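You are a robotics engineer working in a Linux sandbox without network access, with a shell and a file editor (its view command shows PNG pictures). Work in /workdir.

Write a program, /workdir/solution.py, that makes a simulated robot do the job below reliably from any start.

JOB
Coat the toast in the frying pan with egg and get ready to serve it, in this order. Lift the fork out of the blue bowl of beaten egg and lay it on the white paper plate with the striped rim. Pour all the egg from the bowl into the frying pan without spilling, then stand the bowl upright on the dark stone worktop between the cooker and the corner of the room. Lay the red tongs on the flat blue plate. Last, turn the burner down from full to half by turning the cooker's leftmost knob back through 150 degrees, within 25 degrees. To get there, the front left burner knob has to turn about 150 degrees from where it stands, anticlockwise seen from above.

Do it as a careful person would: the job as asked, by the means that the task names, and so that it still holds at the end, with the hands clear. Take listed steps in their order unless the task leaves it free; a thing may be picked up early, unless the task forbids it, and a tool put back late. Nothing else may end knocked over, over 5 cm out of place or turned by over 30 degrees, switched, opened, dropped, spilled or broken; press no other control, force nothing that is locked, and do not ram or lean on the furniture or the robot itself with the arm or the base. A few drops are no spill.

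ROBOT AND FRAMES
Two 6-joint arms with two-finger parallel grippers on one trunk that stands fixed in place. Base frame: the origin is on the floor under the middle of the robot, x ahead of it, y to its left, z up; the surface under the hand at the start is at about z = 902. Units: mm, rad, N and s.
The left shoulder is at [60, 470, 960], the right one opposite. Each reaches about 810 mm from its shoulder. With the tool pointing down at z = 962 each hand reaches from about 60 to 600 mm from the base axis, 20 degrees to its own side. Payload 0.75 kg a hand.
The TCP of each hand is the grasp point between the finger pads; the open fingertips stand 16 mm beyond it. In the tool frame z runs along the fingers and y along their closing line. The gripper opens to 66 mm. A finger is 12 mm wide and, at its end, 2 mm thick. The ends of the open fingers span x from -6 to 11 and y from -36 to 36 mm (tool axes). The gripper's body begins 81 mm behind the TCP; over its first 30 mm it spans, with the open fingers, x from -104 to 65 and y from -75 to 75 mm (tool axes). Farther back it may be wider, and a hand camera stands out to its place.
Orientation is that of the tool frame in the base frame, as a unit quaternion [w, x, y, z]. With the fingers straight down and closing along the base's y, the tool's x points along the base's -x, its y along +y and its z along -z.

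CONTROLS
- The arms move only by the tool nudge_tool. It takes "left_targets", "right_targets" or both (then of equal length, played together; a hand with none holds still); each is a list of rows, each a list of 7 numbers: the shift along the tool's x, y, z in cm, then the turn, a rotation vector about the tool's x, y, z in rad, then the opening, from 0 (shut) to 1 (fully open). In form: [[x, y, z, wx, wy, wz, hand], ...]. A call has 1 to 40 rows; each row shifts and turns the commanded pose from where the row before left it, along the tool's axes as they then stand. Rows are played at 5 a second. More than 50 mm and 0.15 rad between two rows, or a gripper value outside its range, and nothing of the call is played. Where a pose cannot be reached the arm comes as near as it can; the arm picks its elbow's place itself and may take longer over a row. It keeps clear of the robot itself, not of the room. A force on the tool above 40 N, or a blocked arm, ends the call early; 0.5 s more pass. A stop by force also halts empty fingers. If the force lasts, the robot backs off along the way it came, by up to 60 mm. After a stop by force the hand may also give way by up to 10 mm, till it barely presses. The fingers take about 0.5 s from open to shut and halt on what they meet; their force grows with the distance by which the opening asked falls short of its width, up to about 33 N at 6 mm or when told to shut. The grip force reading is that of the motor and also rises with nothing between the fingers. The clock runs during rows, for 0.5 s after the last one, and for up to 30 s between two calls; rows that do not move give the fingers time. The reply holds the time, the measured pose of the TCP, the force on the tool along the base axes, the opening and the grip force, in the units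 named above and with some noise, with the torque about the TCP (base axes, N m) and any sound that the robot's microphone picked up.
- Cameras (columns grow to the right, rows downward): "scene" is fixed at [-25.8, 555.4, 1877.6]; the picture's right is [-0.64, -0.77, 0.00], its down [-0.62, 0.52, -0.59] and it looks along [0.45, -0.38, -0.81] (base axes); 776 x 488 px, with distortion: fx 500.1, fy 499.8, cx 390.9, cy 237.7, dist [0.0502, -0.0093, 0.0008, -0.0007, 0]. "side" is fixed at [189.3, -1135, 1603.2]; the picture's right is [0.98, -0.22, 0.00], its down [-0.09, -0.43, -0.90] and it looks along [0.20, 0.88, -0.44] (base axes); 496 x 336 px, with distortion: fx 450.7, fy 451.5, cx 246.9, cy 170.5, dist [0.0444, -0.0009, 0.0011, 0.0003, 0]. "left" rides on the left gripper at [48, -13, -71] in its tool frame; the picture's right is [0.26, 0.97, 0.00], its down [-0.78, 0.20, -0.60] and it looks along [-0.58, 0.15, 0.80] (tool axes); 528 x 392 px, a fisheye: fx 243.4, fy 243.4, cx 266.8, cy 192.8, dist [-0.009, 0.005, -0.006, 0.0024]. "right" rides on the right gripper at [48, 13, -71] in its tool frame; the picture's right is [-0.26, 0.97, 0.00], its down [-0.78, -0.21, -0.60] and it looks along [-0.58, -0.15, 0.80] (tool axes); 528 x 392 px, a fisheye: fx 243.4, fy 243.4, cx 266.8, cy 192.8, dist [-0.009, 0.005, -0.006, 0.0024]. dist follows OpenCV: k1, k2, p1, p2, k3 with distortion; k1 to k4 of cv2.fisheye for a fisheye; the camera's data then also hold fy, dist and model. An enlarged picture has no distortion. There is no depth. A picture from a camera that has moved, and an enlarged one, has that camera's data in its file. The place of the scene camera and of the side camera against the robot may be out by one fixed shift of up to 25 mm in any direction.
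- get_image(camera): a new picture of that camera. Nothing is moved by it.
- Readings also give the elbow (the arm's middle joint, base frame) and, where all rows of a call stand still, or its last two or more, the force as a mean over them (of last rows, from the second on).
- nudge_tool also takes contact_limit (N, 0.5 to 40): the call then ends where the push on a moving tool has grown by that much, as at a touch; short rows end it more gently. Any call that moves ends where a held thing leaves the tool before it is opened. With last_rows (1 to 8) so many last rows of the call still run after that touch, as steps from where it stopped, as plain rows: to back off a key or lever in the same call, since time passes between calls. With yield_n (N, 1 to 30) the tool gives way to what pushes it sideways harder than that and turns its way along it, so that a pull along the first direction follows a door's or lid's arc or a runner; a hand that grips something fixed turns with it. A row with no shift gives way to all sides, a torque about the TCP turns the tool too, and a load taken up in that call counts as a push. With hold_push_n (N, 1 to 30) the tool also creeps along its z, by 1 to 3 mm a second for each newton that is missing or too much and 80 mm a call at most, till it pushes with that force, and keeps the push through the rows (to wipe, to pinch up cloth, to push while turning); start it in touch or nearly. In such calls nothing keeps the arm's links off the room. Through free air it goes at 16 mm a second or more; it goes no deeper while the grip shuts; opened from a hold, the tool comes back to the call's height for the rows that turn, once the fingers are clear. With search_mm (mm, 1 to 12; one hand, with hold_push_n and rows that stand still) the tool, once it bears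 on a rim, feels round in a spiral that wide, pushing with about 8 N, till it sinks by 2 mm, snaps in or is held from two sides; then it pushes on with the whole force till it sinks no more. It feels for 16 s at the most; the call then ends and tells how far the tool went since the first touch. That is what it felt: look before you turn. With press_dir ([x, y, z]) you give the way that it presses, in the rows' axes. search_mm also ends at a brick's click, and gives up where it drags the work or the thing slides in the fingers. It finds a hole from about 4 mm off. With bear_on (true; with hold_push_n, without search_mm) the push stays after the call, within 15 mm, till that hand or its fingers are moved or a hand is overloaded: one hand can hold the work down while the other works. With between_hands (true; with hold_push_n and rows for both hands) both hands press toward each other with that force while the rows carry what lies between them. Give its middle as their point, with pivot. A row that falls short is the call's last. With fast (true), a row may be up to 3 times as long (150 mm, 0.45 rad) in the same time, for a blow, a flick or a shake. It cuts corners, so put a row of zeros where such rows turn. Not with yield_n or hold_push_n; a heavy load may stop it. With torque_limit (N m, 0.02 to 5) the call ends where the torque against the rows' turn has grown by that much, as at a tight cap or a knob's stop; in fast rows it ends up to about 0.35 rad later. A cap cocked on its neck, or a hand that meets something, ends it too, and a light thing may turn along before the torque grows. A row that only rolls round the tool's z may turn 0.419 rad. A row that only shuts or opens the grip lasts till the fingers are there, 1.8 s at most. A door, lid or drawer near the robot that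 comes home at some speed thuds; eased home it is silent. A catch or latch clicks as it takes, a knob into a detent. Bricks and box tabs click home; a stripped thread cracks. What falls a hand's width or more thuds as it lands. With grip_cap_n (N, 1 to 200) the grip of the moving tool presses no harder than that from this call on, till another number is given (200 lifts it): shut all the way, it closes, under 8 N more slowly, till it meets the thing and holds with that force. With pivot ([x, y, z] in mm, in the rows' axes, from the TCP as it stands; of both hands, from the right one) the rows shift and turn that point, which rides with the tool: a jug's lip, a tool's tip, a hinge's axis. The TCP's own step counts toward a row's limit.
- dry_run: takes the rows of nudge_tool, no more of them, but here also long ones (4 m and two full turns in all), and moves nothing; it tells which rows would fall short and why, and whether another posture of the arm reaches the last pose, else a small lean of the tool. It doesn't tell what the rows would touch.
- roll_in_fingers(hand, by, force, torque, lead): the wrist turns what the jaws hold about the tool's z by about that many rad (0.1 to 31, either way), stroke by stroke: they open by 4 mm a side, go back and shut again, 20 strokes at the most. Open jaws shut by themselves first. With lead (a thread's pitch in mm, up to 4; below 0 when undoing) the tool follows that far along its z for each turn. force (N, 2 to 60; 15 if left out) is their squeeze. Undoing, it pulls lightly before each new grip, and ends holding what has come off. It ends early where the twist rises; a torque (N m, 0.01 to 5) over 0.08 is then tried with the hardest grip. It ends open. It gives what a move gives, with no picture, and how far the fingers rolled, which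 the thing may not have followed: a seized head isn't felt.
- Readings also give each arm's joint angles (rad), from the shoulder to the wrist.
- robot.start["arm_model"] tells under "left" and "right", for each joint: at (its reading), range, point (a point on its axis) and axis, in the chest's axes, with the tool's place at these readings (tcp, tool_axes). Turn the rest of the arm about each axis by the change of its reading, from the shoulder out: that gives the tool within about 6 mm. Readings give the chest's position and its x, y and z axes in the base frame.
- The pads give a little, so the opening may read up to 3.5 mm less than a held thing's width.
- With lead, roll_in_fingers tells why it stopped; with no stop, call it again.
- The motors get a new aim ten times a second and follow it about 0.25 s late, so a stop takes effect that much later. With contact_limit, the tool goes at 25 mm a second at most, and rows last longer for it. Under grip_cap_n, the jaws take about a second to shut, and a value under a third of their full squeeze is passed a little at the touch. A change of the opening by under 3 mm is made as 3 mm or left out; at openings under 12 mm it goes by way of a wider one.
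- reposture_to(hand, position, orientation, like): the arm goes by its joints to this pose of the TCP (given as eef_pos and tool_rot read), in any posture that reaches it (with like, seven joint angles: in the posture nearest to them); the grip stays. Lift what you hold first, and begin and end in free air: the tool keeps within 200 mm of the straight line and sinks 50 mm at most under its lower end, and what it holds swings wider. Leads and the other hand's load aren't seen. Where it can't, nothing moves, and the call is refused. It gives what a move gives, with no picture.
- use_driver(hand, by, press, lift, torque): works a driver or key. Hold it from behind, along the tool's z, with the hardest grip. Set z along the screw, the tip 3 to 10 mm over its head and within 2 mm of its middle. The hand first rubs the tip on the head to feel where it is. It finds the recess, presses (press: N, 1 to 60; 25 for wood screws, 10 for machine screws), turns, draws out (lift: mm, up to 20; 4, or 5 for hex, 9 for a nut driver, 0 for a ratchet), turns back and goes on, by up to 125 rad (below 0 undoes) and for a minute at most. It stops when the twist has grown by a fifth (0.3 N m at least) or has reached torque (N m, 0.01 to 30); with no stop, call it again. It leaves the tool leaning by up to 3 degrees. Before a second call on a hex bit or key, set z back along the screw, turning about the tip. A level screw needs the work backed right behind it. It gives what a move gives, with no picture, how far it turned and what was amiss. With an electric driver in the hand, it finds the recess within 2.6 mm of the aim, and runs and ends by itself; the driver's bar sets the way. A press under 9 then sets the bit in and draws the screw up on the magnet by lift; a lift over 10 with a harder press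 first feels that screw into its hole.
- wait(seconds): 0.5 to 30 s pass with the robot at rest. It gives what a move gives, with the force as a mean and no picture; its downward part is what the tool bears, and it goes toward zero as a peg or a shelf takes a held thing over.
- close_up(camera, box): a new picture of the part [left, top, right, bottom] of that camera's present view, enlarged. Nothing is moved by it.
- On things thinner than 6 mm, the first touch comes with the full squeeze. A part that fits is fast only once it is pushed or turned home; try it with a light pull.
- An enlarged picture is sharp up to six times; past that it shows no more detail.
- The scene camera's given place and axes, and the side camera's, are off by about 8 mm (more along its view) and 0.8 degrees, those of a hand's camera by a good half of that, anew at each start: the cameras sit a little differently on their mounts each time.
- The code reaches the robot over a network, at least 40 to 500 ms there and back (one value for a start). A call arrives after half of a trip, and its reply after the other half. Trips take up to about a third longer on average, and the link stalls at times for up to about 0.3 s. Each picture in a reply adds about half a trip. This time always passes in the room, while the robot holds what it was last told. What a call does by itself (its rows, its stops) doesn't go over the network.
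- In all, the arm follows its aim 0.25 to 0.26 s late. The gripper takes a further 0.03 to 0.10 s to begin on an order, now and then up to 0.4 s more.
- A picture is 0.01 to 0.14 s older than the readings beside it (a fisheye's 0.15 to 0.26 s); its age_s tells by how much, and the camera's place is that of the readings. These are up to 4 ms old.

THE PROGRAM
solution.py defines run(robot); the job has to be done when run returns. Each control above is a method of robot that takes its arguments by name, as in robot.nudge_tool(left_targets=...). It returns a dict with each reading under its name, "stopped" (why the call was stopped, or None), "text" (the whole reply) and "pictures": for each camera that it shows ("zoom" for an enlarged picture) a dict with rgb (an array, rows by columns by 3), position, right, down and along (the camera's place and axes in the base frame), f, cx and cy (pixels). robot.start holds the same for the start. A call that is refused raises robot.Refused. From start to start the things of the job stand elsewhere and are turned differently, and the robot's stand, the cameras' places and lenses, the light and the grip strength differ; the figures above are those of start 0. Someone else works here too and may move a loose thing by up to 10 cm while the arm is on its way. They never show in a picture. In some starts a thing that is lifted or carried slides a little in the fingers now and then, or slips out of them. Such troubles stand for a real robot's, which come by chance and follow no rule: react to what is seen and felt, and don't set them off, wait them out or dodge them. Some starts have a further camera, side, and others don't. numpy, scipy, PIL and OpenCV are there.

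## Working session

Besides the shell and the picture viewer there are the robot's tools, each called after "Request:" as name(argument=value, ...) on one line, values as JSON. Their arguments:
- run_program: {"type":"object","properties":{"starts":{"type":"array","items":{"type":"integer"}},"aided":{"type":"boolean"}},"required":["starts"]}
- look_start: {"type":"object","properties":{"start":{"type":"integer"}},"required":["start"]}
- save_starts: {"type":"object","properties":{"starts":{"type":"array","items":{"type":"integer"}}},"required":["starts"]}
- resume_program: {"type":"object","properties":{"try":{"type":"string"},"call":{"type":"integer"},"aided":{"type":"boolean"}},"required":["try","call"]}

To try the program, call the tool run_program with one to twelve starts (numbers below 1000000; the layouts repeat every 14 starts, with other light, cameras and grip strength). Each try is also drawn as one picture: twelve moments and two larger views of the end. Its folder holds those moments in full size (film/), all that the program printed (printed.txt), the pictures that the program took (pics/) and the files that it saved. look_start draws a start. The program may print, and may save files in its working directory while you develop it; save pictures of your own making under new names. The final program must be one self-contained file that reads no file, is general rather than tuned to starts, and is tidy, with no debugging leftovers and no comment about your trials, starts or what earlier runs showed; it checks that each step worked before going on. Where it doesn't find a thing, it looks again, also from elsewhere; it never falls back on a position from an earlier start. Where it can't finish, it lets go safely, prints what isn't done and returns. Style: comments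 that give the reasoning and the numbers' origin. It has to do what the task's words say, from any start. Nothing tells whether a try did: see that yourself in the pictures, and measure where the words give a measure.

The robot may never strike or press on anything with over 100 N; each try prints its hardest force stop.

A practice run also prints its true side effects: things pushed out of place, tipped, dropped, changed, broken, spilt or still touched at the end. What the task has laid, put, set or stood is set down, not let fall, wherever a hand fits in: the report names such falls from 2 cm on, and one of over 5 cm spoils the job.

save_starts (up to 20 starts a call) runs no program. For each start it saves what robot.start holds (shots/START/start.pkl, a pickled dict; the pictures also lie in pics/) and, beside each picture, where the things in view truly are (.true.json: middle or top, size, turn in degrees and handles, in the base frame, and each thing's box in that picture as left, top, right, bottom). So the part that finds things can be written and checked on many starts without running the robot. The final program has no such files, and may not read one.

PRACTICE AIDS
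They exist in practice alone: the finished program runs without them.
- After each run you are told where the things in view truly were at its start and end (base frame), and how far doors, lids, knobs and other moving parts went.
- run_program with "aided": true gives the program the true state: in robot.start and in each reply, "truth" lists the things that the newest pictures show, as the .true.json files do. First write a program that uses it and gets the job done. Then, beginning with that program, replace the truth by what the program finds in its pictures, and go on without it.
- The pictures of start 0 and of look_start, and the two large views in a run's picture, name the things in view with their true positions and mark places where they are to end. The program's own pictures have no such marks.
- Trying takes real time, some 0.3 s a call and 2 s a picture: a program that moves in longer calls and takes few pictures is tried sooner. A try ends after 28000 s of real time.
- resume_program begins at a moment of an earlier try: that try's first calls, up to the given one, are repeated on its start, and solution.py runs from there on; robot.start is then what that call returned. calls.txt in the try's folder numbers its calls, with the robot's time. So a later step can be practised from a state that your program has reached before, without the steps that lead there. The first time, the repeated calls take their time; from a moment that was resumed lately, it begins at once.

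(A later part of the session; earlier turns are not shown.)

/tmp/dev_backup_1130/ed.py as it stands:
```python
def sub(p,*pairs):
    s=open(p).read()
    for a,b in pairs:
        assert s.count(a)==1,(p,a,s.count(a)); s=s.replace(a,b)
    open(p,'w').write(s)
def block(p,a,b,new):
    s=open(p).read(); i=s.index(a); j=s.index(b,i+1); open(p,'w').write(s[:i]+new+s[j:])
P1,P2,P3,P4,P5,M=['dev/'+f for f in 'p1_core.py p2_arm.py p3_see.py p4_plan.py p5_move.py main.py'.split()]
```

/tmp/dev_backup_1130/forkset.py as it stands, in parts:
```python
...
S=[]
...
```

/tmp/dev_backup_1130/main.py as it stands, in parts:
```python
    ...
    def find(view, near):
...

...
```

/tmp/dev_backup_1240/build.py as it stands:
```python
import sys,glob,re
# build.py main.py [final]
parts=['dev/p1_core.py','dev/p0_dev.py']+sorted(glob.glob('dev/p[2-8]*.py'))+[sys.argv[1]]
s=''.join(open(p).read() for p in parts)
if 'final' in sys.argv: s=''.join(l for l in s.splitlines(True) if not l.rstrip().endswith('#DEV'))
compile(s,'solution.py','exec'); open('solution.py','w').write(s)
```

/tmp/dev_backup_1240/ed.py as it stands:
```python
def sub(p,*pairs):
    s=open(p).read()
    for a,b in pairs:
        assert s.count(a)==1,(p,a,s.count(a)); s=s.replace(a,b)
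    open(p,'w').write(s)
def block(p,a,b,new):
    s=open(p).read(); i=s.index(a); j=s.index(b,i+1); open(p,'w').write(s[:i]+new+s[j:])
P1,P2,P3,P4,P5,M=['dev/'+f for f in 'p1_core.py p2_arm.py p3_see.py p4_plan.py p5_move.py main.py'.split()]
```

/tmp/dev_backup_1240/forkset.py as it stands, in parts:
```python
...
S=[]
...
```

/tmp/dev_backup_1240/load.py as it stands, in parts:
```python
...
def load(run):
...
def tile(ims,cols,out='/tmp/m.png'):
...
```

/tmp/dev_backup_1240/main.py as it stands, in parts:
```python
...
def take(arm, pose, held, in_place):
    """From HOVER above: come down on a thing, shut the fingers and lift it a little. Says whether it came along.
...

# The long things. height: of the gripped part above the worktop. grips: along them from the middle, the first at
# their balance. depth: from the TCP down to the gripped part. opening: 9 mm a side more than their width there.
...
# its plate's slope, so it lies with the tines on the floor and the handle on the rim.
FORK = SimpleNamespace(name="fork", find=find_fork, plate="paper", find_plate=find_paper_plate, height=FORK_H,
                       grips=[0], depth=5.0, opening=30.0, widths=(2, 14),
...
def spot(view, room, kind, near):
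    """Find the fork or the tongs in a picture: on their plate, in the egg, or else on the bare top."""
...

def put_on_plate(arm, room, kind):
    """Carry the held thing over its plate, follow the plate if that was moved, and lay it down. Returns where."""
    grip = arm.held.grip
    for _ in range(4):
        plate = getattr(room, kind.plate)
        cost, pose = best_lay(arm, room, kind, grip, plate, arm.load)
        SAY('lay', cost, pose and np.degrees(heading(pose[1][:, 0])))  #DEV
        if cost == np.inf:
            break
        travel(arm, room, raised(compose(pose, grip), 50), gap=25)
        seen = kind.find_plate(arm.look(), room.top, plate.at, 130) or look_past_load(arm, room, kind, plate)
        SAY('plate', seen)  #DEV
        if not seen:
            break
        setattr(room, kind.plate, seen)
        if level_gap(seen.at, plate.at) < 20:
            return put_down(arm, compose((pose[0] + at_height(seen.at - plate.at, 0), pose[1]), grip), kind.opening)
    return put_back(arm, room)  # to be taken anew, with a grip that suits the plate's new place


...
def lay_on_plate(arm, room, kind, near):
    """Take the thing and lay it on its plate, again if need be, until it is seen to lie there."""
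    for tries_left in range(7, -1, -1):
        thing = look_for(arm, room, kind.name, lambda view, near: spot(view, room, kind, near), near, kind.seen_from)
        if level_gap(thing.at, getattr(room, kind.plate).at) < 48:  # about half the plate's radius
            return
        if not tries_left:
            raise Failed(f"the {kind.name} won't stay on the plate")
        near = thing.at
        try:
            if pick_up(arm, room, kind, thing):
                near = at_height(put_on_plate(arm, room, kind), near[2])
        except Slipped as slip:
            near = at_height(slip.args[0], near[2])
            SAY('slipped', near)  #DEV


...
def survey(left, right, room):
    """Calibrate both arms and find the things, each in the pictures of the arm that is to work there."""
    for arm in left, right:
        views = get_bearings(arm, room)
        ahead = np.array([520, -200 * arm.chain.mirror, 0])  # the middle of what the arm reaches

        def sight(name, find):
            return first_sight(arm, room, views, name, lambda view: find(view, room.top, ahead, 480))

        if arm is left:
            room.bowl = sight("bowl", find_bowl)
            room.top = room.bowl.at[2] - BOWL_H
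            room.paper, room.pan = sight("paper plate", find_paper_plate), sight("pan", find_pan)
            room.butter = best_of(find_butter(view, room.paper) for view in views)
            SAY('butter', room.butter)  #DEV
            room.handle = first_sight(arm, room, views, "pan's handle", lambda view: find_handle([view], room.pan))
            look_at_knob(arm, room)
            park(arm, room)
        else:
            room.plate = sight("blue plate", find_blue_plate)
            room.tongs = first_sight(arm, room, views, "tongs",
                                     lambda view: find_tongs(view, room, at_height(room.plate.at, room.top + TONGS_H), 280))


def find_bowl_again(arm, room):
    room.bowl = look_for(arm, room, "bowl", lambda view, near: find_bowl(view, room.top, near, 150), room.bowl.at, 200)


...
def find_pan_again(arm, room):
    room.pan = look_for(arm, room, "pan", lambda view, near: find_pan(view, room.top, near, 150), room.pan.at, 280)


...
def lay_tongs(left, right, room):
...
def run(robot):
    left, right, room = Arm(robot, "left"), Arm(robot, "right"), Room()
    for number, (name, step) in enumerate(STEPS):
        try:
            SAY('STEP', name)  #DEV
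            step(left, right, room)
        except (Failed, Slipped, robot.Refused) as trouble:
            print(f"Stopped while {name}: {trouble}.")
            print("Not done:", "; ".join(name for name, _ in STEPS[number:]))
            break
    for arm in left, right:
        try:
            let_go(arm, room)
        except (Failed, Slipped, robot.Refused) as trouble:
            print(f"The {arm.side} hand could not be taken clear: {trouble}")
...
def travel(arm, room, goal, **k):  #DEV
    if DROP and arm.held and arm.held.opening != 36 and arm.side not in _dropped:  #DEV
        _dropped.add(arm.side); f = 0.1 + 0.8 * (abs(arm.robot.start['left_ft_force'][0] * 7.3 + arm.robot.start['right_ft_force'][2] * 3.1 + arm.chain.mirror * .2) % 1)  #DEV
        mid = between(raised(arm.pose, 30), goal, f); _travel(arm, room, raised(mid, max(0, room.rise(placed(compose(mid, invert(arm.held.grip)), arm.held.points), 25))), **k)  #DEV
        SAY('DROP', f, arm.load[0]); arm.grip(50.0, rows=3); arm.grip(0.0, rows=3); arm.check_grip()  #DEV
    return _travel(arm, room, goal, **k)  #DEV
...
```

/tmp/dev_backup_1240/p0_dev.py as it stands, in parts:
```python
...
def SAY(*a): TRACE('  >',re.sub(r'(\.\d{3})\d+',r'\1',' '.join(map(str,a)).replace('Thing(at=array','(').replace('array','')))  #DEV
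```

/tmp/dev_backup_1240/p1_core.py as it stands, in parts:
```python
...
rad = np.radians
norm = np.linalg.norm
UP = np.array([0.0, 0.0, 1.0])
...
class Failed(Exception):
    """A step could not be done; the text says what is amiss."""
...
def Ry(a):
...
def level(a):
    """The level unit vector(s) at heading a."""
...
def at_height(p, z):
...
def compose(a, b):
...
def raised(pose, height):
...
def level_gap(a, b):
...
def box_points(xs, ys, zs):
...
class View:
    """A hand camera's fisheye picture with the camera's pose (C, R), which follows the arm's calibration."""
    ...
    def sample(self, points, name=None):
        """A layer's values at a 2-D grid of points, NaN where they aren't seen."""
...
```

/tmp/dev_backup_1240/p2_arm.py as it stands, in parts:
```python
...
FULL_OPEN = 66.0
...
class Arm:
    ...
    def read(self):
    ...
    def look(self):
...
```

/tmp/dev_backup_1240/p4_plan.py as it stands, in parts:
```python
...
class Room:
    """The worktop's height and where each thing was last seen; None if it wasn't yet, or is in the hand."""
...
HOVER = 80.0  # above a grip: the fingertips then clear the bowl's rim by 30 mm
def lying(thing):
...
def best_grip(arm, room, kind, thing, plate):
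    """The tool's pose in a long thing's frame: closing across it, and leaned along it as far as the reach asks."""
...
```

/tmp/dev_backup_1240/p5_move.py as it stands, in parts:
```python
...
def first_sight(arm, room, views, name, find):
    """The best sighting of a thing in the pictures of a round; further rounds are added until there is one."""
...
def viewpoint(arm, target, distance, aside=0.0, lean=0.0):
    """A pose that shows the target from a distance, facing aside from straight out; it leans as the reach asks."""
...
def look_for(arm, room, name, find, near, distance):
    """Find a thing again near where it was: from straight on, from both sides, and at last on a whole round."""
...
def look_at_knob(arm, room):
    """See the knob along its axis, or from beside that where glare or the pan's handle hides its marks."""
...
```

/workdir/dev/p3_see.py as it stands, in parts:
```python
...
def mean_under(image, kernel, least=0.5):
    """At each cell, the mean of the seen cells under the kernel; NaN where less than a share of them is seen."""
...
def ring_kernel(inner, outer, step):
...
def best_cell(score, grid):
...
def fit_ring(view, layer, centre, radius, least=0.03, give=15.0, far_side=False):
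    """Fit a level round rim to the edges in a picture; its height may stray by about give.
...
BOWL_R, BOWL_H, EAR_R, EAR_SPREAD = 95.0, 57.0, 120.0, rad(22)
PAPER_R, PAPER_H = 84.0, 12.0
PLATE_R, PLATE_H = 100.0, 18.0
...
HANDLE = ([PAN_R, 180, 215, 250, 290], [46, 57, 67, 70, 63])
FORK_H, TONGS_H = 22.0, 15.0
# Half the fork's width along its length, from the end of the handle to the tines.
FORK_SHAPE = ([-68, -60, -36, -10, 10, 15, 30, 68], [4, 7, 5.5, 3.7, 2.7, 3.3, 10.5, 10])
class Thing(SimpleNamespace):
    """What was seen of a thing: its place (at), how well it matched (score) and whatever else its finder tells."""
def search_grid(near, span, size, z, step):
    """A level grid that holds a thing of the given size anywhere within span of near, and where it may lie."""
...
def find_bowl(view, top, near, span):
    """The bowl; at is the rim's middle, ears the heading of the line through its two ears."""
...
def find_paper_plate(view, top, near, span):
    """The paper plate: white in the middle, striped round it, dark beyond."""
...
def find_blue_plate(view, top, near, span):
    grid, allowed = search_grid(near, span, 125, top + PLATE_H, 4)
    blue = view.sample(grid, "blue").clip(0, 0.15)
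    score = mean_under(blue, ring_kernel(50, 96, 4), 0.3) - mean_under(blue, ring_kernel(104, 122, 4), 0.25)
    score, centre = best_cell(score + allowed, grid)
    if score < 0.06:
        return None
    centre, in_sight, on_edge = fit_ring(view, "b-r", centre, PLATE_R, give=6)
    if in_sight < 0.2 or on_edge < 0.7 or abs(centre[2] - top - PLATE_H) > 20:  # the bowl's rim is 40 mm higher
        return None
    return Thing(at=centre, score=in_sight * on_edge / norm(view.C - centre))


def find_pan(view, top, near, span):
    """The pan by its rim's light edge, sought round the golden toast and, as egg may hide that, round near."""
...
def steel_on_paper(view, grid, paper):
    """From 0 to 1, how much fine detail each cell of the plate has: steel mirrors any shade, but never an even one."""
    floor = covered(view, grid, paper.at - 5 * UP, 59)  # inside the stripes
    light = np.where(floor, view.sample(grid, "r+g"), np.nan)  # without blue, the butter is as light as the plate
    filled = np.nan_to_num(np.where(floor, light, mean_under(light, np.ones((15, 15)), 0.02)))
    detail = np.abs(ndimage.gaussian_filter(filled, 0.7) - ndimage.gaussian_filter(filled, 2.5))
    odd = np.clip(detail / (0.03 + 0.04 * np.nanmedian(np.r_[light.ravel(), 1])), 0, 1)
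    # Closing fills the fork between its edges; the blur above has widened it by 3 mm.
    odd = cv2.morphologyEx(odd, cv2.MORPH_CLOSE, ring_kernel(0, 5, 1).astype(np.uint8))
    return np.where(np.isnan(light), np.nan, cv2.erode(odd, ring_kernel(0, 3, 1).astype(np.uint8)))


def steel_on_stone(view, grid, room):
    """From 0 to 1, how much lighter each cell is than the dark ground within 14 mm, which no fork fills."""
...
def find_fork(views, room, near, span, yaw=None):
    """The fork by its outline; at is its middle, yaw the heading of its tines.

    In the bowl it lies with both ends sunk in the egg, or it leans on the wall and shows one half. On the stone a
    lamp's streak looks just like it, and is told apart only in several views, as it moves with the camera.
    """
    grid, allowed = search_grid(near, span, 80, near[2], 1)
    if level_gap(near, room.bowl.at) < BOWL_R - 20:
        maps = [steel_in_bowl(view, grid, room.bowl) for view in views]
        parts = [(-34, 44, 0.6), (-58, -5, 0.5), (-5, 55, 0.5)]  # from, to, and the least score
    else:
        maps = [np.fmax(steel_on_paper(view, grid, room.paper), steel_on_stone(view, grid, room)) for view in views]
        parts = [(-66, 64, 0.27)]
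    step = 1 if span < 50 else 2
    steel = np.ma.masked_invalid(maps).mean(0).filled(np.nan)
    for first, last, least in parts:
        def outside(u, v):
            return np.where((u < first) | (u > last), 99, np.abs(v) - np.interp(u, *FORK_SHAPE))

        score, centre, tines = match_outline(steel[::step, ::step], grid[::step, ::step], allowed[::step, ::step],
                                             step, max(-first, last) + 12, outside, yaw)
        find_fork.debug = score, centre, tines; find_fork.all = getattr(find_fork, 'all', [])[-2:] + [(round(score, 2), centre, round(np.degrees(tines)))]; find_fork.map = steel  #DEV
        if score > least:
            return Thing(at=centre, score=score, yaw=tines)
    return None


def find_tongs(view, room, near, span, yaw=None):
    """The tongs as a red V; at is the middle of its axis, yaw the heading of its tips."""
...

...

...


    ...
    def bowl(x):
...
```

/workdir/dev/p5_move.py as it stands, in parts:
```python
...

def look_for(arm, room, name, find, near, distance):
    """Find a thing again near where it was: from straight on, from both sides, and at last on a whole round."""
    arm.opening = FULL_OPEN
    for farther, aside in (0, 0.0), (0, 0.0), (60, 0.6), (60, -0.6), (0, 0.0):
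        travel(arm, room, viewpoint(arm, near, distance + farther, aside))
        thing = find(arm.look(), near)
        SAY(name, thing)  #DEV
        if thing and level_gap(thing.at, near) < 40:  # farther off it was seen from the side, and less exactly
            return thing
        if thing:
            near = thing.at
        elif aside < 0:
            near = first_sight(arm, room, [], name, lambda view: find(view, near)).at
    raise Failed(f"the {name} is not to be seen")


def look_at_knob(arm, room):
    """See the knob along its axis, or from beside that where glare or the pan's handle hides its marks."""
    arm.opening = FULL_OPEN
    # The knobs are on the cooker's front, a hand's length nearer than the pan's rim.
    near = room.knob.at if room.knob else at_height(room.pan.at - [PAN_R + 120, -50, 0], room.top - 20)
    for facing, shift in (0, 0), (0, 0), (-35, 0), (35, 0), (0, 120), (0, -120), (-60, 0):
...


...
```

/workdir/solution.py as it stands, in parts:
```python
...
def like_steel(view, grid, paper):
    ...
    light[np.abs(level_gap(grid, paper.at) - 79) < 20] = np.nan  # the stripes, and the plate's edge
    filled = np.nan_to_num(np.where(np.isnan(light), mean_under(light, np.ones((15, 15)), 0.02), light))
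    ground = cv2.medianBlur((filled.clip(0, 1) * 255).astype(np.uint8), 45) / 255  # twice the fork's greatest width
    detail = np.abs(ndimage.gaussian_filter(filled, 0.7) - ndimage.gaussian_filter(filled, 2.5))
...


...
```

View /tmp/m.png

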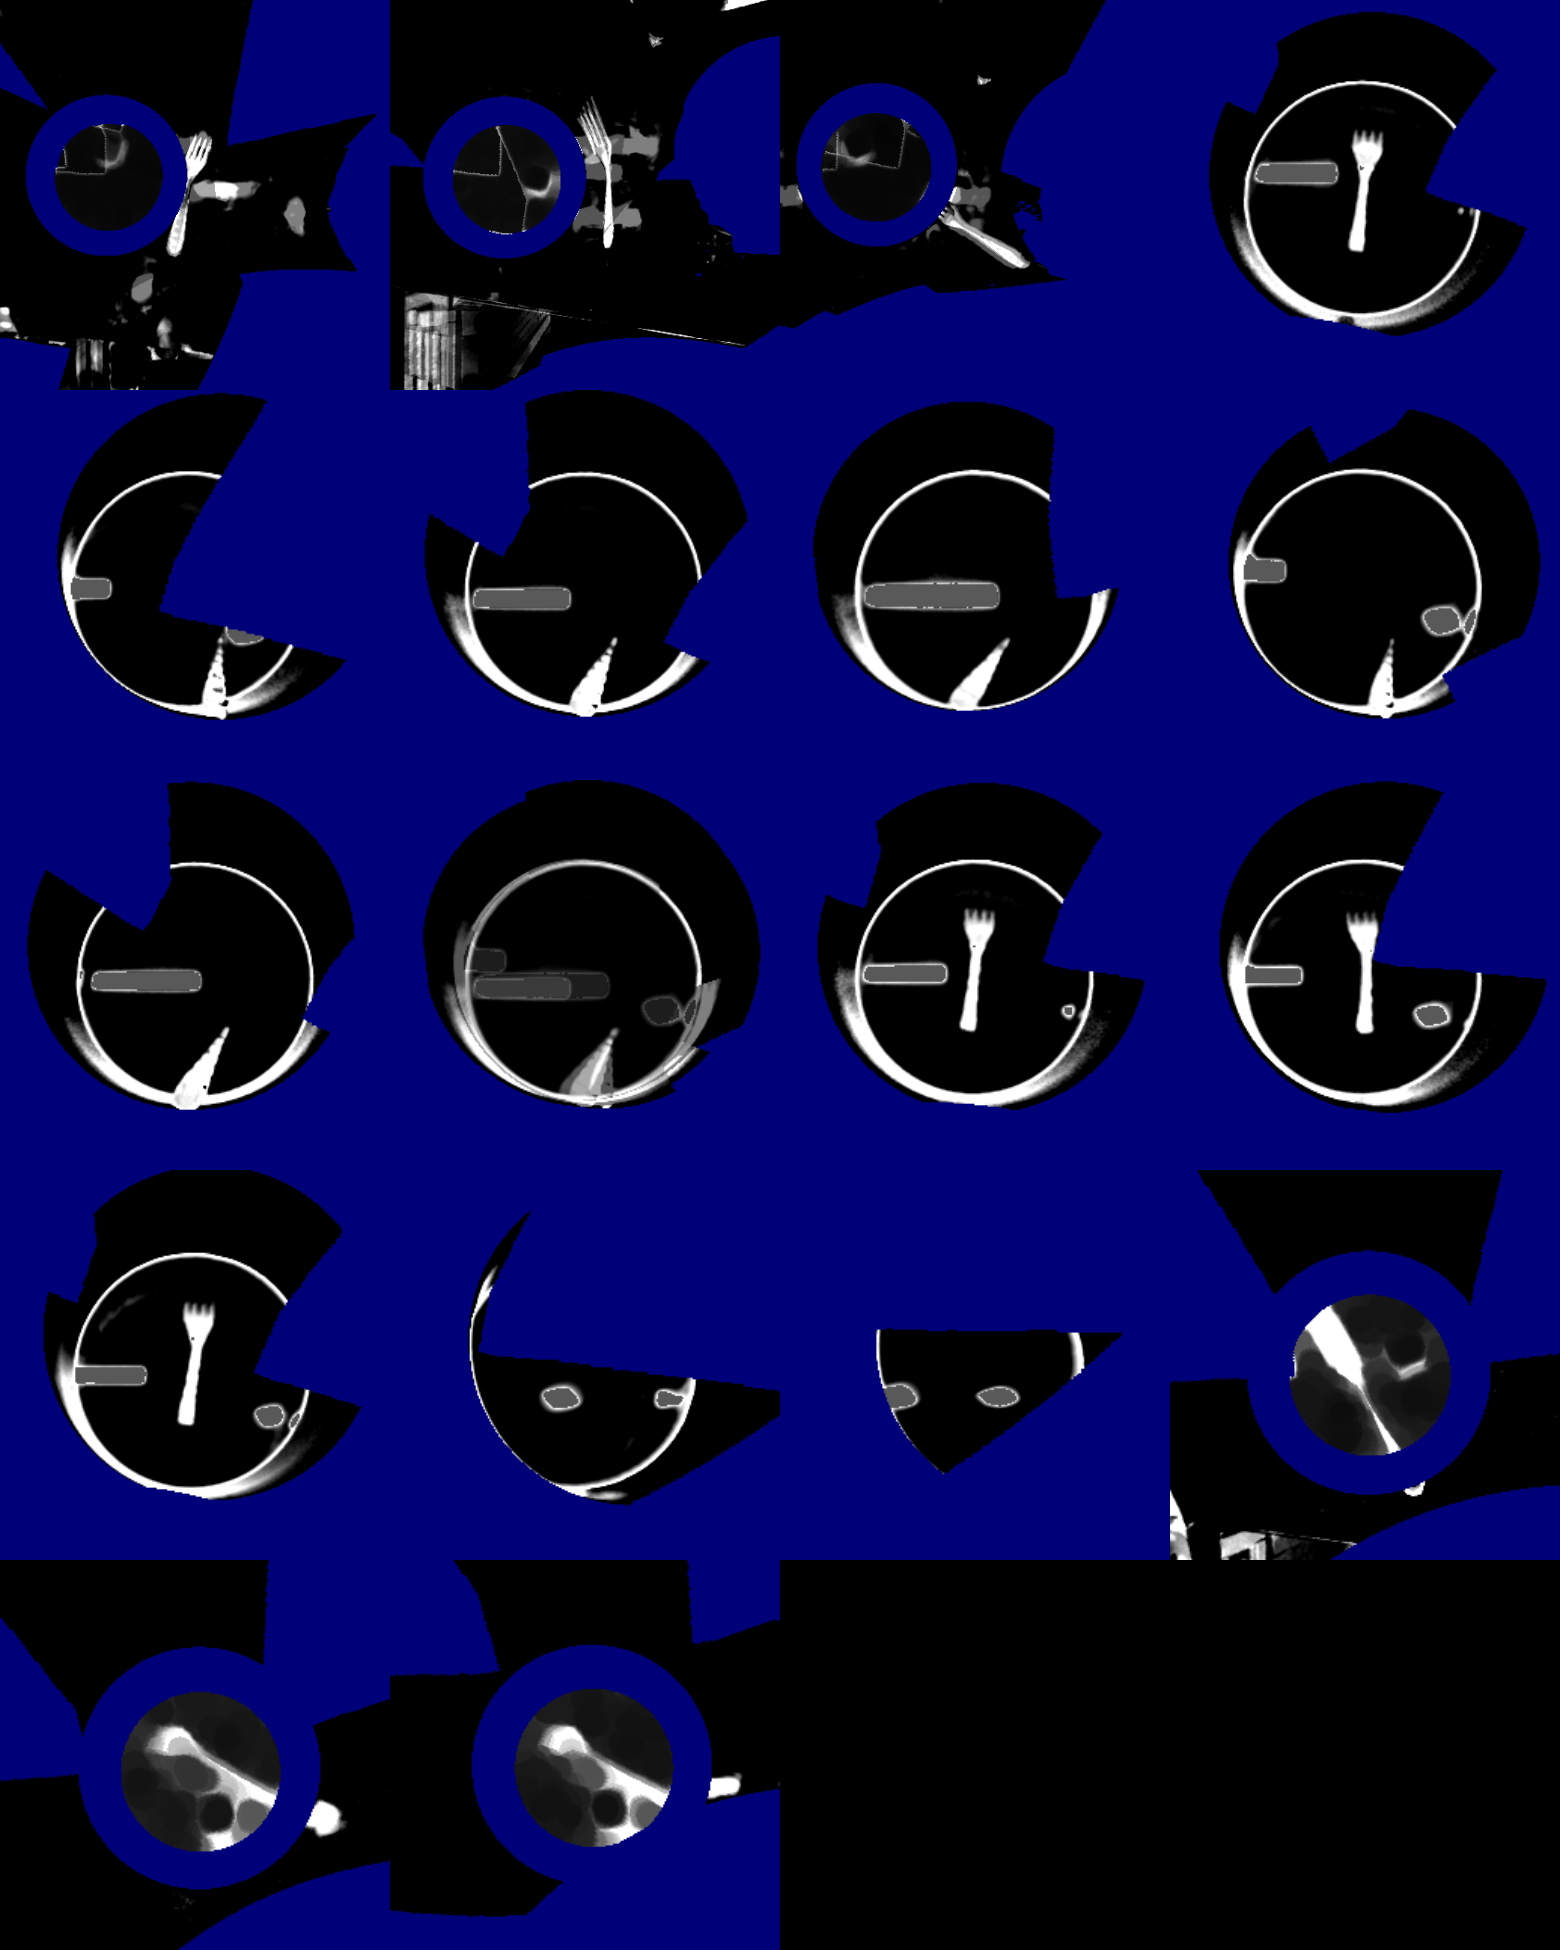

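```bash
cd /workdir; cat > /tmp/e.py <<'E'
exec(open('dev/ed.py').read())
sub(P3,('''    filled = np.nan_to_num(np.where(floor, light, mean_under(light, np.ones((15, 15)), 0.02)))
''','''    filled = np.nan_to_num(np.where(np.isnan(light), mean_under(light, np.ones((15, 15)), 0.02), light))
'''),('''        parts = [(-34, 44, 0.6), (-58, -5, 0.5), (-5, 55, 0.5)]  # from, to, and the least score
    else:
        maps = [np.fmax(steel_on_paper(view, grid, room.paper), steel_on_stone(view, grid, room)) for view in views]
        parts = [(-66, 64, 0.27)]
''','''        parts = [(-34, 44, 0.68), (-58, -5, 0.5), (-5, 55, 0.5)]  # from, to, and the least score
    elif level_gap(near, room.paper.at) + span < 100:
        maps, parts = [steel_on_paper(view, grid, room.paper) for view in views], [(-66, 64, 0.27)]
    else:
        maps = [np.fmax(steel_on_paper(view, grid, room.paper), steel_on_stone(view, grid, room)) for view in views]
        parts = [(-66, 64, 0.35)]
'''))
E
python3 /tmp/e.py; python3 /tmp/t2.py | grep -A5 -E 'start(15|19|17)|start23 true.*' | head -40; python3 dev/forkset.py; cat > /tmp/t3.py <<'E'
exec(open('/workdir/dev/load.py').read())
S=pickle.load(open('/tmp/forkset.pkl','rb')); pos=[];neg=[]
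for run,k,laid,at,d in S:
    if run[:3]=='015' and not(run.endswith('22')): continue
    v=View.__new__(View); v.__dict__.update(d); room=Room(); room.paper=Thing(at=at); room.top=at[2]-PAPER_H; room.bowl=Thing(at=at+[0,-400,0])
    find_fork([v],room,at_height(at,room.top+17),55); s,c,y=find_fork.debug
    (pos if laid else neg).append((round(float(s),2),run,k,round(norm(v.C-at)),round(level_gap(c,at))))
print('neg',sorted(neg)[-6:]); print('pos',sorted(pos)[:22],len(pos))
E
python3 /tmp/t3.py; grep -h -E '> (fork|in place)' runs/01[2-5]*/trace.txt | grep -E '93[5-9]\.|94[01]\.' | sed 's/.*score=\([0-9.]*\).*/\1/' | sort -n | head -20 | tr '\n' ' '
```

```text
015_start15 true [535.0, 489.0, 926.0] -16.0
   [27, 28, 29] [(0.65, array([535. , 488. , 925.8]), 346)]
   [27] [(0.67, array([533. , 488. , 925.8]), 346)]
   [29] [(0.57, array([467. , 368. , 925.8]), 5)]
  on plate? 27 [(0.08, array([532. , 587.7, 941.8]), 319)]
  on plate? 28 [(0.1, array([558. , 599.7, 941.8]), 289)]
015_start19 true [544.0, 427.0, 923.0] 10.0
   [27, 28, 29] [(0.44, array([537. , 423. , 924.3]), 3)]
   [27] [(0.53, array([551. , 383. , 924.3]), 82)]
   [28] [(0.58, array([501. , 475. , 924.3]), 279)]
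  on plate? 27 [(0.18, array([503.7, 517.6, 940.3]), 312)]
  on plate? 28 [(0.26, array([507.7, 526.6, 940.3]), 295)]
015_start23 true [535.0, 379.0, 922.0] 59.0
   [27, 28, 30] [(0.54, array([488. , 315. , 926.3]), 55)]
   [27, 28] [(0.77, array([536. , 385. , 926.3]), 58)]
  on plate? 27 [(0.06, array([587.7, 470.5, 942.3]), 248)]
  on plate? 28 [(0.1, array([613.7, 534.5, 942.3]), 256)]
015_start16 true [480.0, 244.0, 939.0] -27.0
--
015_start23 true [535.0, 379.0, 922.0] 59.0
   [24] [(0.84, array([560.4, 268. , 938.3]), 353)]
   [27] [(0.3, array([563.4, 229. , 938.3]), 224), (0.28, array([535.4, 248. , 938.3]), 103), (0.31, array([583.4, 221. , 938.3]), 208)]
   [28] [(0.25, array([545.4, 285. , 938.3]), 89), (0.24, array([607.4, 240. , 938.3]), 55), (0.26, array([544.4, 285. , 938.3]), 88)]
015_start17 [513.0, 538.0, 929.0] 29.0 27 [(0.68, array([511.6, 537. , 942. ]), 29)]
015_start22 [606.0, 571.0, 936.0] 60.0 31 [(0.38, array([596. , 559.6, 941.1]), 60)]
015_start22 [606.0, 571.0, 936.0] 60.0 32 [(0.39, array([605.9, 574.7, 941.1]), 59)]
289 110
neg [(0.34, '013_start4', 24, 299, 53), (0.34, '013_start8', 23, 347, 53), (0.35, '014_start3', 24, 297, 54), (0.35, '014_start3', 25, 305, 46), (0.37, '013_start8', 24, 321, 53), (0.37, '014_start8', 24, 322, 53)]
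pos [(0.17, '012_start7', 31, 292, 17), (0.25, '013_start6', 32, 324, 54), (0.26, '013_start8', 32, 217, 29), (0.28, '014_start10', 39, 371, 10), (0.31, '012_start0', 42, 201, 54), (0.31, '014_start3', 31, 314, 35), (0.32, '012_start5', 42, 219, 46), (0.32, '013_start5', 33, 219, 54), (0.33, '012_start5', 39, 219, 47), (0.34, '012_start5', 45, 220, 47), (0.35, '012_start5', 36, 219, 8), (0.35, '013_start4', 33, 230, 53), (0.36, '014_start8', 34, 260, 53), (0.37, '012_start7', 38, 290, 54), (0.37, '013_start0', 39, 328, 36), (0.38, '013_start1', 31, 373, 31), (0.39, '012_start5', 33, 220, 8), (0.39, '013_start0', 28, 207, 7), (0.39, '013_start1', 38, 365, 6), (0.39, '015_start22', 31, 210, 27), (0.41, '012_start0', 34, 318, 33), (0.41, '012_start0', 36, 199, 10)] 110
0.469 0.486 0.501 0.501 0.502 0.513 0.515 0.701 0.735 0.746 0.760 0.761 0.761 0.762 0.770 0.780 0.782 0.784 0.784 0.784 
```

```bash
cd /workdir; cat > /tmp/t4.py <<'E'
exec(open('/workdir/dev/load.py').read())
V,d=load('015_start17'); top=916.5; near=np.array([607.6,-329.6,932.9])
for i in (49,52,53,54,58,59,60,76):
    view=V[i]
    grid, allowed = search_grid(near, 130, 125, top + PLATE_H, 4)
    blue = view.sample(grid, "blue").clip(0, 0.15)
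    score = mean_under(blue, ring_kernel(50, 96, 4), 0.3) - mean_under(blue, ring_kernel(104, 122, 4), 0.25)
    score2 = mean_under(blue, ring_kernel(50, 96, 4), 0.12) - mean_under(blue, ring_kernel(104, 122, 4), 0.12)
    s, c = best_cell(score + allowed, grid); s2,c2=best_cell(score2 + allowed, grid)
    print(i,round(s,3),c,fit_ring(view, "b-r", c, PLATE_R, give=6),'|',round(s2,3),c2,fit_ring(view, "b-r", c2, PLATE_R, give=6))
print([t for t in V[49].truth if 'plate' in t['name']])
E
python3 /tmp/t4.py; grep -h -A0 -E '> plate' runs/01[2-4]*/trace.txt | grep -c . ;  grep -h -E '> plate.*(None|above)' runs/01[2-4]*/trace.txt
```

```text
49 0.109 [ 615.6 -333.6  934.5] (array([ 611.1, -330.1,  937.3]), 0.7333333333333333, 0.9090909090909091) | 0.109 [ 615.6 -333.6  934.5] (array([ 611.1, -330.1,  937.3]), 0.7333333333333333, 0.9090909090909091)
52 0.044 [ 583.6 -341.6  934.5] (array([ 583.6, -341.6,  934.5]), 0.3333333333333333, 0.0) | 0.09 [ 607.6 -329.6  934.5] (array([ 612.4, -330.6,  933.1]), 0.23333333333333334, 0.8571428571428571)
53 0.053 [ 583.6 -317.6  934.5] (array([ 583.6, -317.6,  934.5]), 0.3333333333333333, 0.0) | 0.122 [ 607.6 -333.6  934.5] (array([ 613.1, -329.9,  934. ]), 0.23333333333333334, 1.0)
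54 0.02 [ 571.6 -317.6  934.5] (array([ 571.6, -317.6,  934.5]), 0.3277777777777778, 0.0) | 0.052 [ 595.6 -333.6  934.5] (array([ 595.6, -333.6,  934.5]), 0.2222222222222222, 0.0)
58 0.045 [ 583.6 -337.6  934.5] (array([ 583.6, -337.6,  934.5]), 0.3333333333333333, 0.0) | 0.094 [ 607.6 -333.6  934.5] (array([ 612.1, -331.6,  933.3]), 0.23333333333333334, 0.8571428571428571)
59 0.07 [ 587.6 -341.6  934.5] (array([ 534.5, -362.9, 1189.8]), 0.0, 0.0) | 0.123 [ 607.6 -333.6  934.5] (array([ 612.3, -331.1,  934. ]), 0.2611111111111111, 1.0)
60 0.018 [ 567.6 -297.6  934.5] (array([ 567.6, -297.6,  934.5]), 0.34444444444444444, 0.0) | 0.051 [ 595.6 -321.6  934.5] (array([ 600.1, -301.5,  936.3]), 0.19444444444444445, 0.0)
76 0.104 [ 607.6 -333.6  934.5] (array([ 612.4, -333.1,  935.6]), 0.39444444444444443, 0.9014084507042254) | 0.104 [ 607.6 -333.6  934.5] (array([ 612.4, -333.1,  935.6]), 0.39444444444444443, 0.9014084507042254)
[{'name': 'paper plate', 'centre': [536.0, 539.0, 923.0], 'size': [166.0, 162.0, 17.0], 'yaw': 93.0, 'tilt': 0, 'foot_top_z': [914.0, 931.0]}, {'name': 'side plate', 'centre': [608.0, -330.0, 924.0], 'size': [200.0, 197.0, 20.0], 'yaw': -93.0, 'tilt': 0, 'foot_top_z': [914.0, 934.0]}]
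47
```

```bash
cd /workdir; cat > /tmp/t5.py <<'E'
exec(open('/workdir/dev/load.py').read())
S=pickle.load(open('/tmp/forkset.pkl','rb')); ims=[]
want=[('014_start8',24),('013_start8',24),('014_start3',25),('013_start4',24),('013_start8',32),('012_start0',42),('013_start5',33),('012_start5',42),('013_start4',33),('015_start22',31),('012_start5',36),('013_start0',28)]
for w in want:
  for run,k,laid,at,d in S:
    if (run,k)!=w: continue
    v=View.__new__(View); v.__dict__.update(d); room=Room(); room.paper=Thing(at=at); room.top=at[2]-PAPER_H; room.bowl=Thing(at=at+[0,-400,0])
    find_fork([v],room,at_height(at,room.top+17),55); s,c,y=find_fork.debug
    g=search_grid(at,55,80,room.top+17,1)[0]
    o=find_fork.map; im=np.repeat((np.nan_to_num(o)*255).astype(np.uint8)[...,None],3,2); im[np.isnan(o)]=(120,0,0)
    a,b=[(c+s_*66*level(y)-g[0,0])[[1,0]].astype(int) for s_ in(-1,1)]; cv2.line(im,tuple(a),tuple(b),(0,0,255),1)
    ims.append(np.hstack([v.sample(g)[35:-35,35:-35,::-1],im[35:-35,35:-35]])); cv2.putText(ims[-1],f'{run} {k} {s:.2f}',(2,12),0,0.4,(0,255,0),1)
tile(ims,3)
E
python3 /tmp/t5.py
```

```text
(no output)
```

View /tmp/m.png

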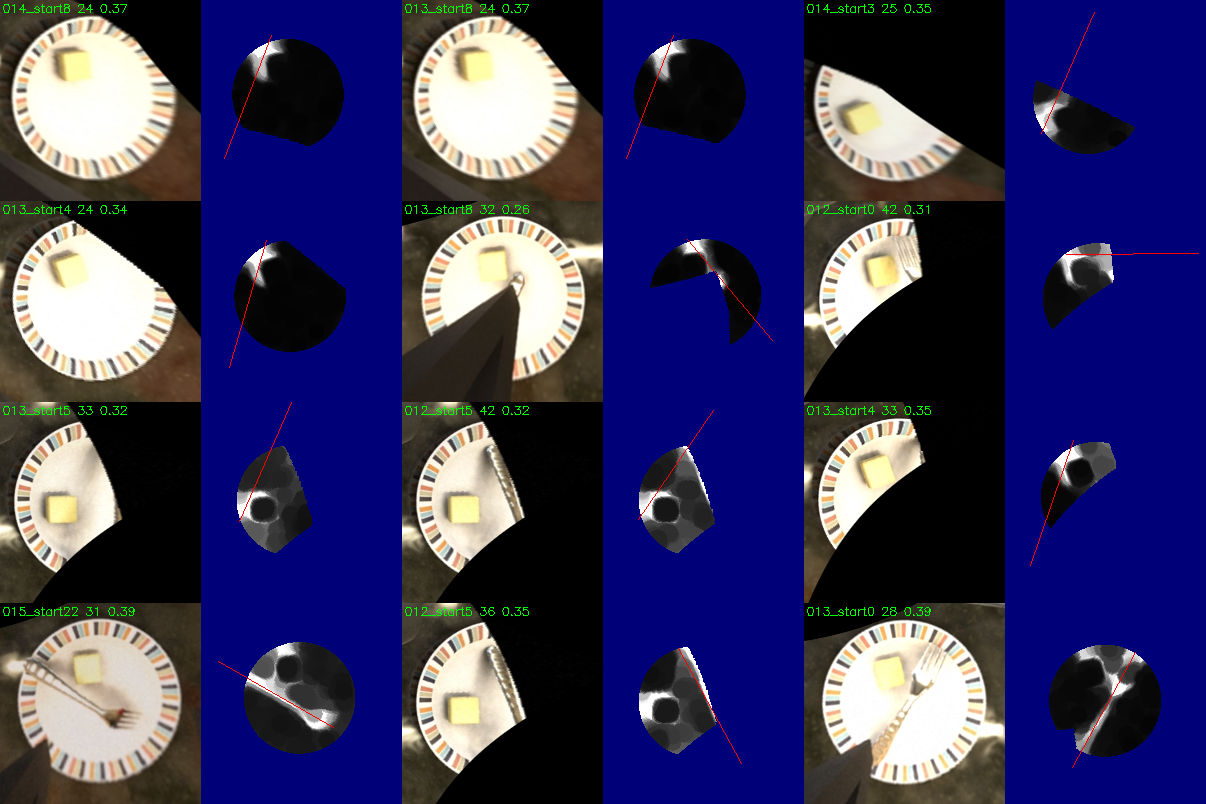

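```bash
cd /workdir; cat > /tmp/t3.py <<'E'
exec(open('/workdir/dev/load.py').read())
S=pickle.load(open('/tmp/forkset.pkl','rb')); pos=[];neg=[]
for run,k,laid,at,d in S:
    if run[:3]=='015' and run[-2:] not in('22','17'): laid=False
    v=View.__new__(View); v.__dict__.update(d); room=Room(); room.paper=Thing(at=at); room.top=at[2]-PAPER_H; room.bowl=Thing(at=at+[0,-400,0])
    find_fork([v],room,at_height(at,room.top+17),40); s,c,y=find_fork.debug
    vis=np.isfinite(find_fork.map).sum()/(np.pi*59**2)
    if vis>0.7 and norm(v.C-at)<330: (pos if laid else neg).append((round(float(s),2),run[1:].replace('start',''),k,round(norm(v.C-at)),round(level_gap(c,at))))
print('neg',sorted(neg)[-8:],len(neg)); print('pos',sorted(pos)[:14],len(pos))
E
python3 /tmp/t3.py
```

```text
neg [(0.28, '13_4', 24, 299, 40), (0.28, '14_0', 24, 293, 40), (0.31, '11_5', 7, 305, 40), (0.31, '12_5', 7, 305, 40), (0.31, '13_5', 7, 305, 40), (0.32, '13_8', 24, 321, 40), (0.32, '14_8', 24, 322, 40), (0.69, '15_17', 27, 206, 22)] 62
pos [(0.37, '12_7', 38, 290, 32), (0.37, '13_0', 39, 328, 35), (0.39, '13_0', 28, 207, 6), (0.39, '15_22', 31, 210, 28), (0.41, '12_0', 34, 318, 34), (0.41, '12_0', 40, 316, 20), (0.42, '12_0', 37, 317, 20), (0.42, '12_0', 43, 317, 34), (0.42, '13_0', 31, 264, 9), (0.42, '14_0', 31, 321, 38), (0.42, '15_22', 32, 191, 24), (0.44, '13_0', 41, 309, 15), (0.45, '11_0', 29, 314, 20), (0.45, '12_0', 31, 322, 36)] 64
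```

```bash
cd /workdir; cat > /tmp/e.py <<'E'
exec(open('dev/ed.py').read())
sub(P3,('[(-66, 64, 0.27)]','[(-66, 64, 0.3)]'),
 ('''    score = mean_under(blue, ring_kernel(50, 96, 4), 0.3) - mean_under(blue, ring_kernel(104, 122, 4), 0.25)
''','''    score = mean_under(blue, ring_kernel(50, 96, 4), 0.15) - mean_under(blue, ring_kernel(104, 122, 4), 0.15)
'''),('if in_sight < 0.2 or on_edge < 0.7 or','if in_sight < 0.15 or on_edge < 0.7 or'),
 ('def find_tongs(view, room, near, span, yaw=None):','def find_tongs(view, near, span, yaw=None):'))
block(P5,'def look_for(','def look_at_knob(','''def look_for(arm, room, name, find, near, distance):
    """Find a thing again near where it was: from straight on, from both sides, and at last on a whole round.

    find gets the pictures taken so far, the newest last, and the place to search round.
    """
    arm.opening, views = FULL_OPEN, []
    for farther, aside in (0, 0.0), (50, 0.7), (50, -0.7), (0, 0.0), (20, 0.3):
        travel(arm, room, viewpoint(arm, near, distance + farther, aside))
        views.append(arm.look())
        thing = find(views, near)
        SAY(name, thing)  #DEV
        if thing and level_gap(thing.at, near) < 40:  # farther off it was seen from the side, and less exactly
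            return thing
        if thing:
            near = thing.at
        elif len(views) == 4:
            near = first_sight(arm, room, [], name, lambda view: find([view], near)).at
    raise Failed(f"the {name} is not to be seen")


''')
block(M,'FORK = SimpleNamespace','def put_on_plate(','''FORK = SimpleNamespace(name="fork", spot=spot_fork, find=find_fork, plate="paper", find_plate=find_paper_plate,
                       height=FORK_H, grips=[0], depth=5.0, opening=30.0, widths=(2, 14), seen_from=190.0,
                       on_plate=(np.array([-17.0, 0, 6]), Ry(rad(4))),
                       points=np.array([[u, s * np.interp(u, *FORK_SHAPE), -28]
                                        for u in range(-68, 69, 17) for s in (-1, 1)]))
TONGS = SimpleNamespace(name="tongs", spot=spot_tongs, find=lambda views, room, *where: find_tongs(views[-1], *where),
                        plate="plate", find_plate=find_blue_plate,
                        height=TONGS_H, grips=[-30, -55, -80], depth=8.0, opening=58.0, widths=(7, 40), seen_from=270.0,
                        on_plate=(TONGS_UP * UP, np.eye(3)), points=box_points(range(-140, 141, 40), (-25, 25), [-15]))


def pick_up(arm, room, kind, thing):
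    """Take a long thing, unless it is no longer where it was seen; says whether it did."""
    def in_place(view):
        now = kind.find([view], room, thing.at, 30, thing.yaw)
        SAY('in place', now)  #DEV
        # The fingers hide one end, so these pictures tell the place across the thing better than along it.
        return now and abs((now.at - thing.at) @ level(thing.yaw + np.pi / 2)) < 7

    grip = best_grip(arm, room, kind, thing, getattr(room, kind.plate))
    SAY('grip', grip[0])  #DEV
    pose = compose(lying(thing), grip)
    travel(arm, room, raised(pose, HOVER), gap=25)
    return take(arm, pose, Thing(grip=grip, points=kind.points, opening=kind.opening, widths=kind.widths), in_place)


''')
sub(M,('# The long things. height:','''def spot_fork(views, room, near):
    """Find the fork on its plate, in the bowl or, once there are three pictures, on the stone.

    A fork that has fallen may lie on its back, so outside the bowl it is taken to lie as low as it can.
    """
    fork = None
    if level_gap(near, room.paper.at) < 150:
        room.paper = find_paper_plate(views[-1], room.top, room.paper.at, 130) or room.paper
        fork = find_fork(views[-1:], room, at_height(room.paper.at, room.top + 17), 40)
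    if not fork and level_gap(near, room.bowl.at) < 150:
        room.bowl = find_bowl(views[-1], room.top, room.bowl.at, 130) or room.bowl
        fork = find_fork(views[-1:], room, at_height(room.bowl.at, room.top + FORK_H), 49)
    if not fork and len(views) >= 3:
        fork = find_fork(views, room, at_height(near, room.top + 10), 160)
    return fork


def spot_tongs(views, room, near):
    """Find the tongs on their plate, or else on the cooker."""
    tongs = None
    if level_gap(near, room.plate.at) < 150:
        room.plate = find_blue_plate(views[-1], room.top, room.plate.at, 130) or room.plate
        tongs = find_tongs(views[-1], at_height(room.plate.at, room.top + TONGS_H + TONGS_UP), 60)
    return tongs or find_tongs(views[-1], at_height(near, room.top + TONGS_H), 160)


# The long things. height:'''),
('''    for tries_left in range(7, -1, -1):
        thing = look_for(arm, room, kind.name, lambda view, near: spot(view, room, kind, near), near, kind.seen_from)
        if level_gap(thing.at, getattr(room, kind.plate).at) < 48:  # about half the plate's radius
            return
''','''    laid = False  # what has merely fallen onto the plate is taken up and set down properly
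    for tries_left in range(7, -1, -1):
        thing = look_for(arm, room, kind.name, lambda views, near: kind.spot(views, room, near), near, kind.seen_from)
        if laid and level_gap(thing.at, getattr(room, kind.plate).at) < 48:  # about half the plate's radius
            return
'''),
('''                near = at_height(put_on_plate(arm, room, kind), near[2])
        except Slipped as slip:
            near = at_height(slip.args[0], near[2])
''','''                near, laid = at_height(put_on_plate(arm, room, kind), near[2]), True
        except Slipped as slip:
            near, laid = at_height(slip.args[0], near[2]), False
'''),
('lambda view: find_tongs(view, room, at_height(room.plate.at, room.top + TONGS_H), 280))','lambda view: find_tongs(view, at_height(room.plate.at, room.top + TONGS_H), 280))'),
('''look_for(arm, room, "bowl", lambda view, near: find_bowl(view, room.top, near, 150), room.bowl.at, 200)''','''look_for(arm, room, "bowl", lambda views, near: find_bowl(views[-1], room.top, near, 150),
                         room.bowl.at, 200)'''),
('''look_for(arm, room, "pan", lambda view, near: find_pan(view, room.top, near, 150), room.pan.at, 280)''','''look_for(arm, room, "pan", lambda views, near: find_pan(views[-1], room.top, near, 150),
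                        room.pan.at, 280)'''))
sub(P3,('FORK_H, TONGS_H = 22.0, 15.0\n','FORK_H, TONGS_H, TONGS_UP = 22.0, 15.0, 14.0  # where they are gripped; what the blue plate adds to that\n'),
('if level_gap(near, room.bowl.at) < BOWL_R - 20:','if level_gap(near, room.bowl.at) + span < 110:'),
('elif level_gap(near, room.paper.at) + span < 100:','elif level_gap(near, room.paper.at) + span < 80:'))
E
python3 /tmp/e.py; python3 dev/build.py dev/main.py; python3 dev/lint.py
```

```text
unused local ys in box_points
unused local zs in box_points
unused local R in joint_error
unused local self in passes_end
unused local a in way_margin
unused local b in way_margin
unused local b in lambda
unused local g in lambda
unused local lip_at in pours_for
unused local line in best_turn
unused local contact in best_turn
unused local p in genexpr
unused local R in genexpr
unused local room in lambda
unused local right in lay_fork
unused local right in stand_bowl
unused local left in lay_tongs
unused local right in turn_knob
unused globals ['ys', 'z']
long []
```

```bash
cd /workdir; cat > /tmp/e.py <<'E'
exec(open('dev/ed.py').read())
block(P5,'    arm.opening, views = FULL_OPEN, []','    raise Failed(f"the {name} is not to be seen")','''    arm.opening, views, misses = FULL_OPEN, [], 0
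    for _ in range(7):
        farther, aside = [(0, 0.0), (50, 0.7), (50, -0.7)][misses]
        travel(arm, room, viewpoint(arm, near, distance + farther, aside))
        views.append(arm.look())
        thing = find(views, near)
        SAY(name, thing, find_fork.all if name == 'fork' else '')  #DEV
        if thing and level_gap(thing.at, near) < 40:  # farther off it was seen from the side, and less exactly
            return thing
        if not thing and misses == 2:
            thing = first_sight(arm, room, [], name, lambda view: find([view], near))
        near, misses = (thing.at, 0) if thing else (near, misses + 1)
''')
sub(M,("            step(left, right, room)\n","            step(left, right, room)\n            if DROP and step is lay_fork: lay_tongs(left, right, room); return  #DEV\n"),
("f = 0.1 + 0.8 * (","f = 0.1 + (0.6 if arm.side == 'left' else 0.8) * ("))
E
python3 /tmp/e.py; python3 dev/build.py dev/main.py; python3 dev/lint.py | tail -2
```

```text
unused globals ['ys', 'z']
long []
```

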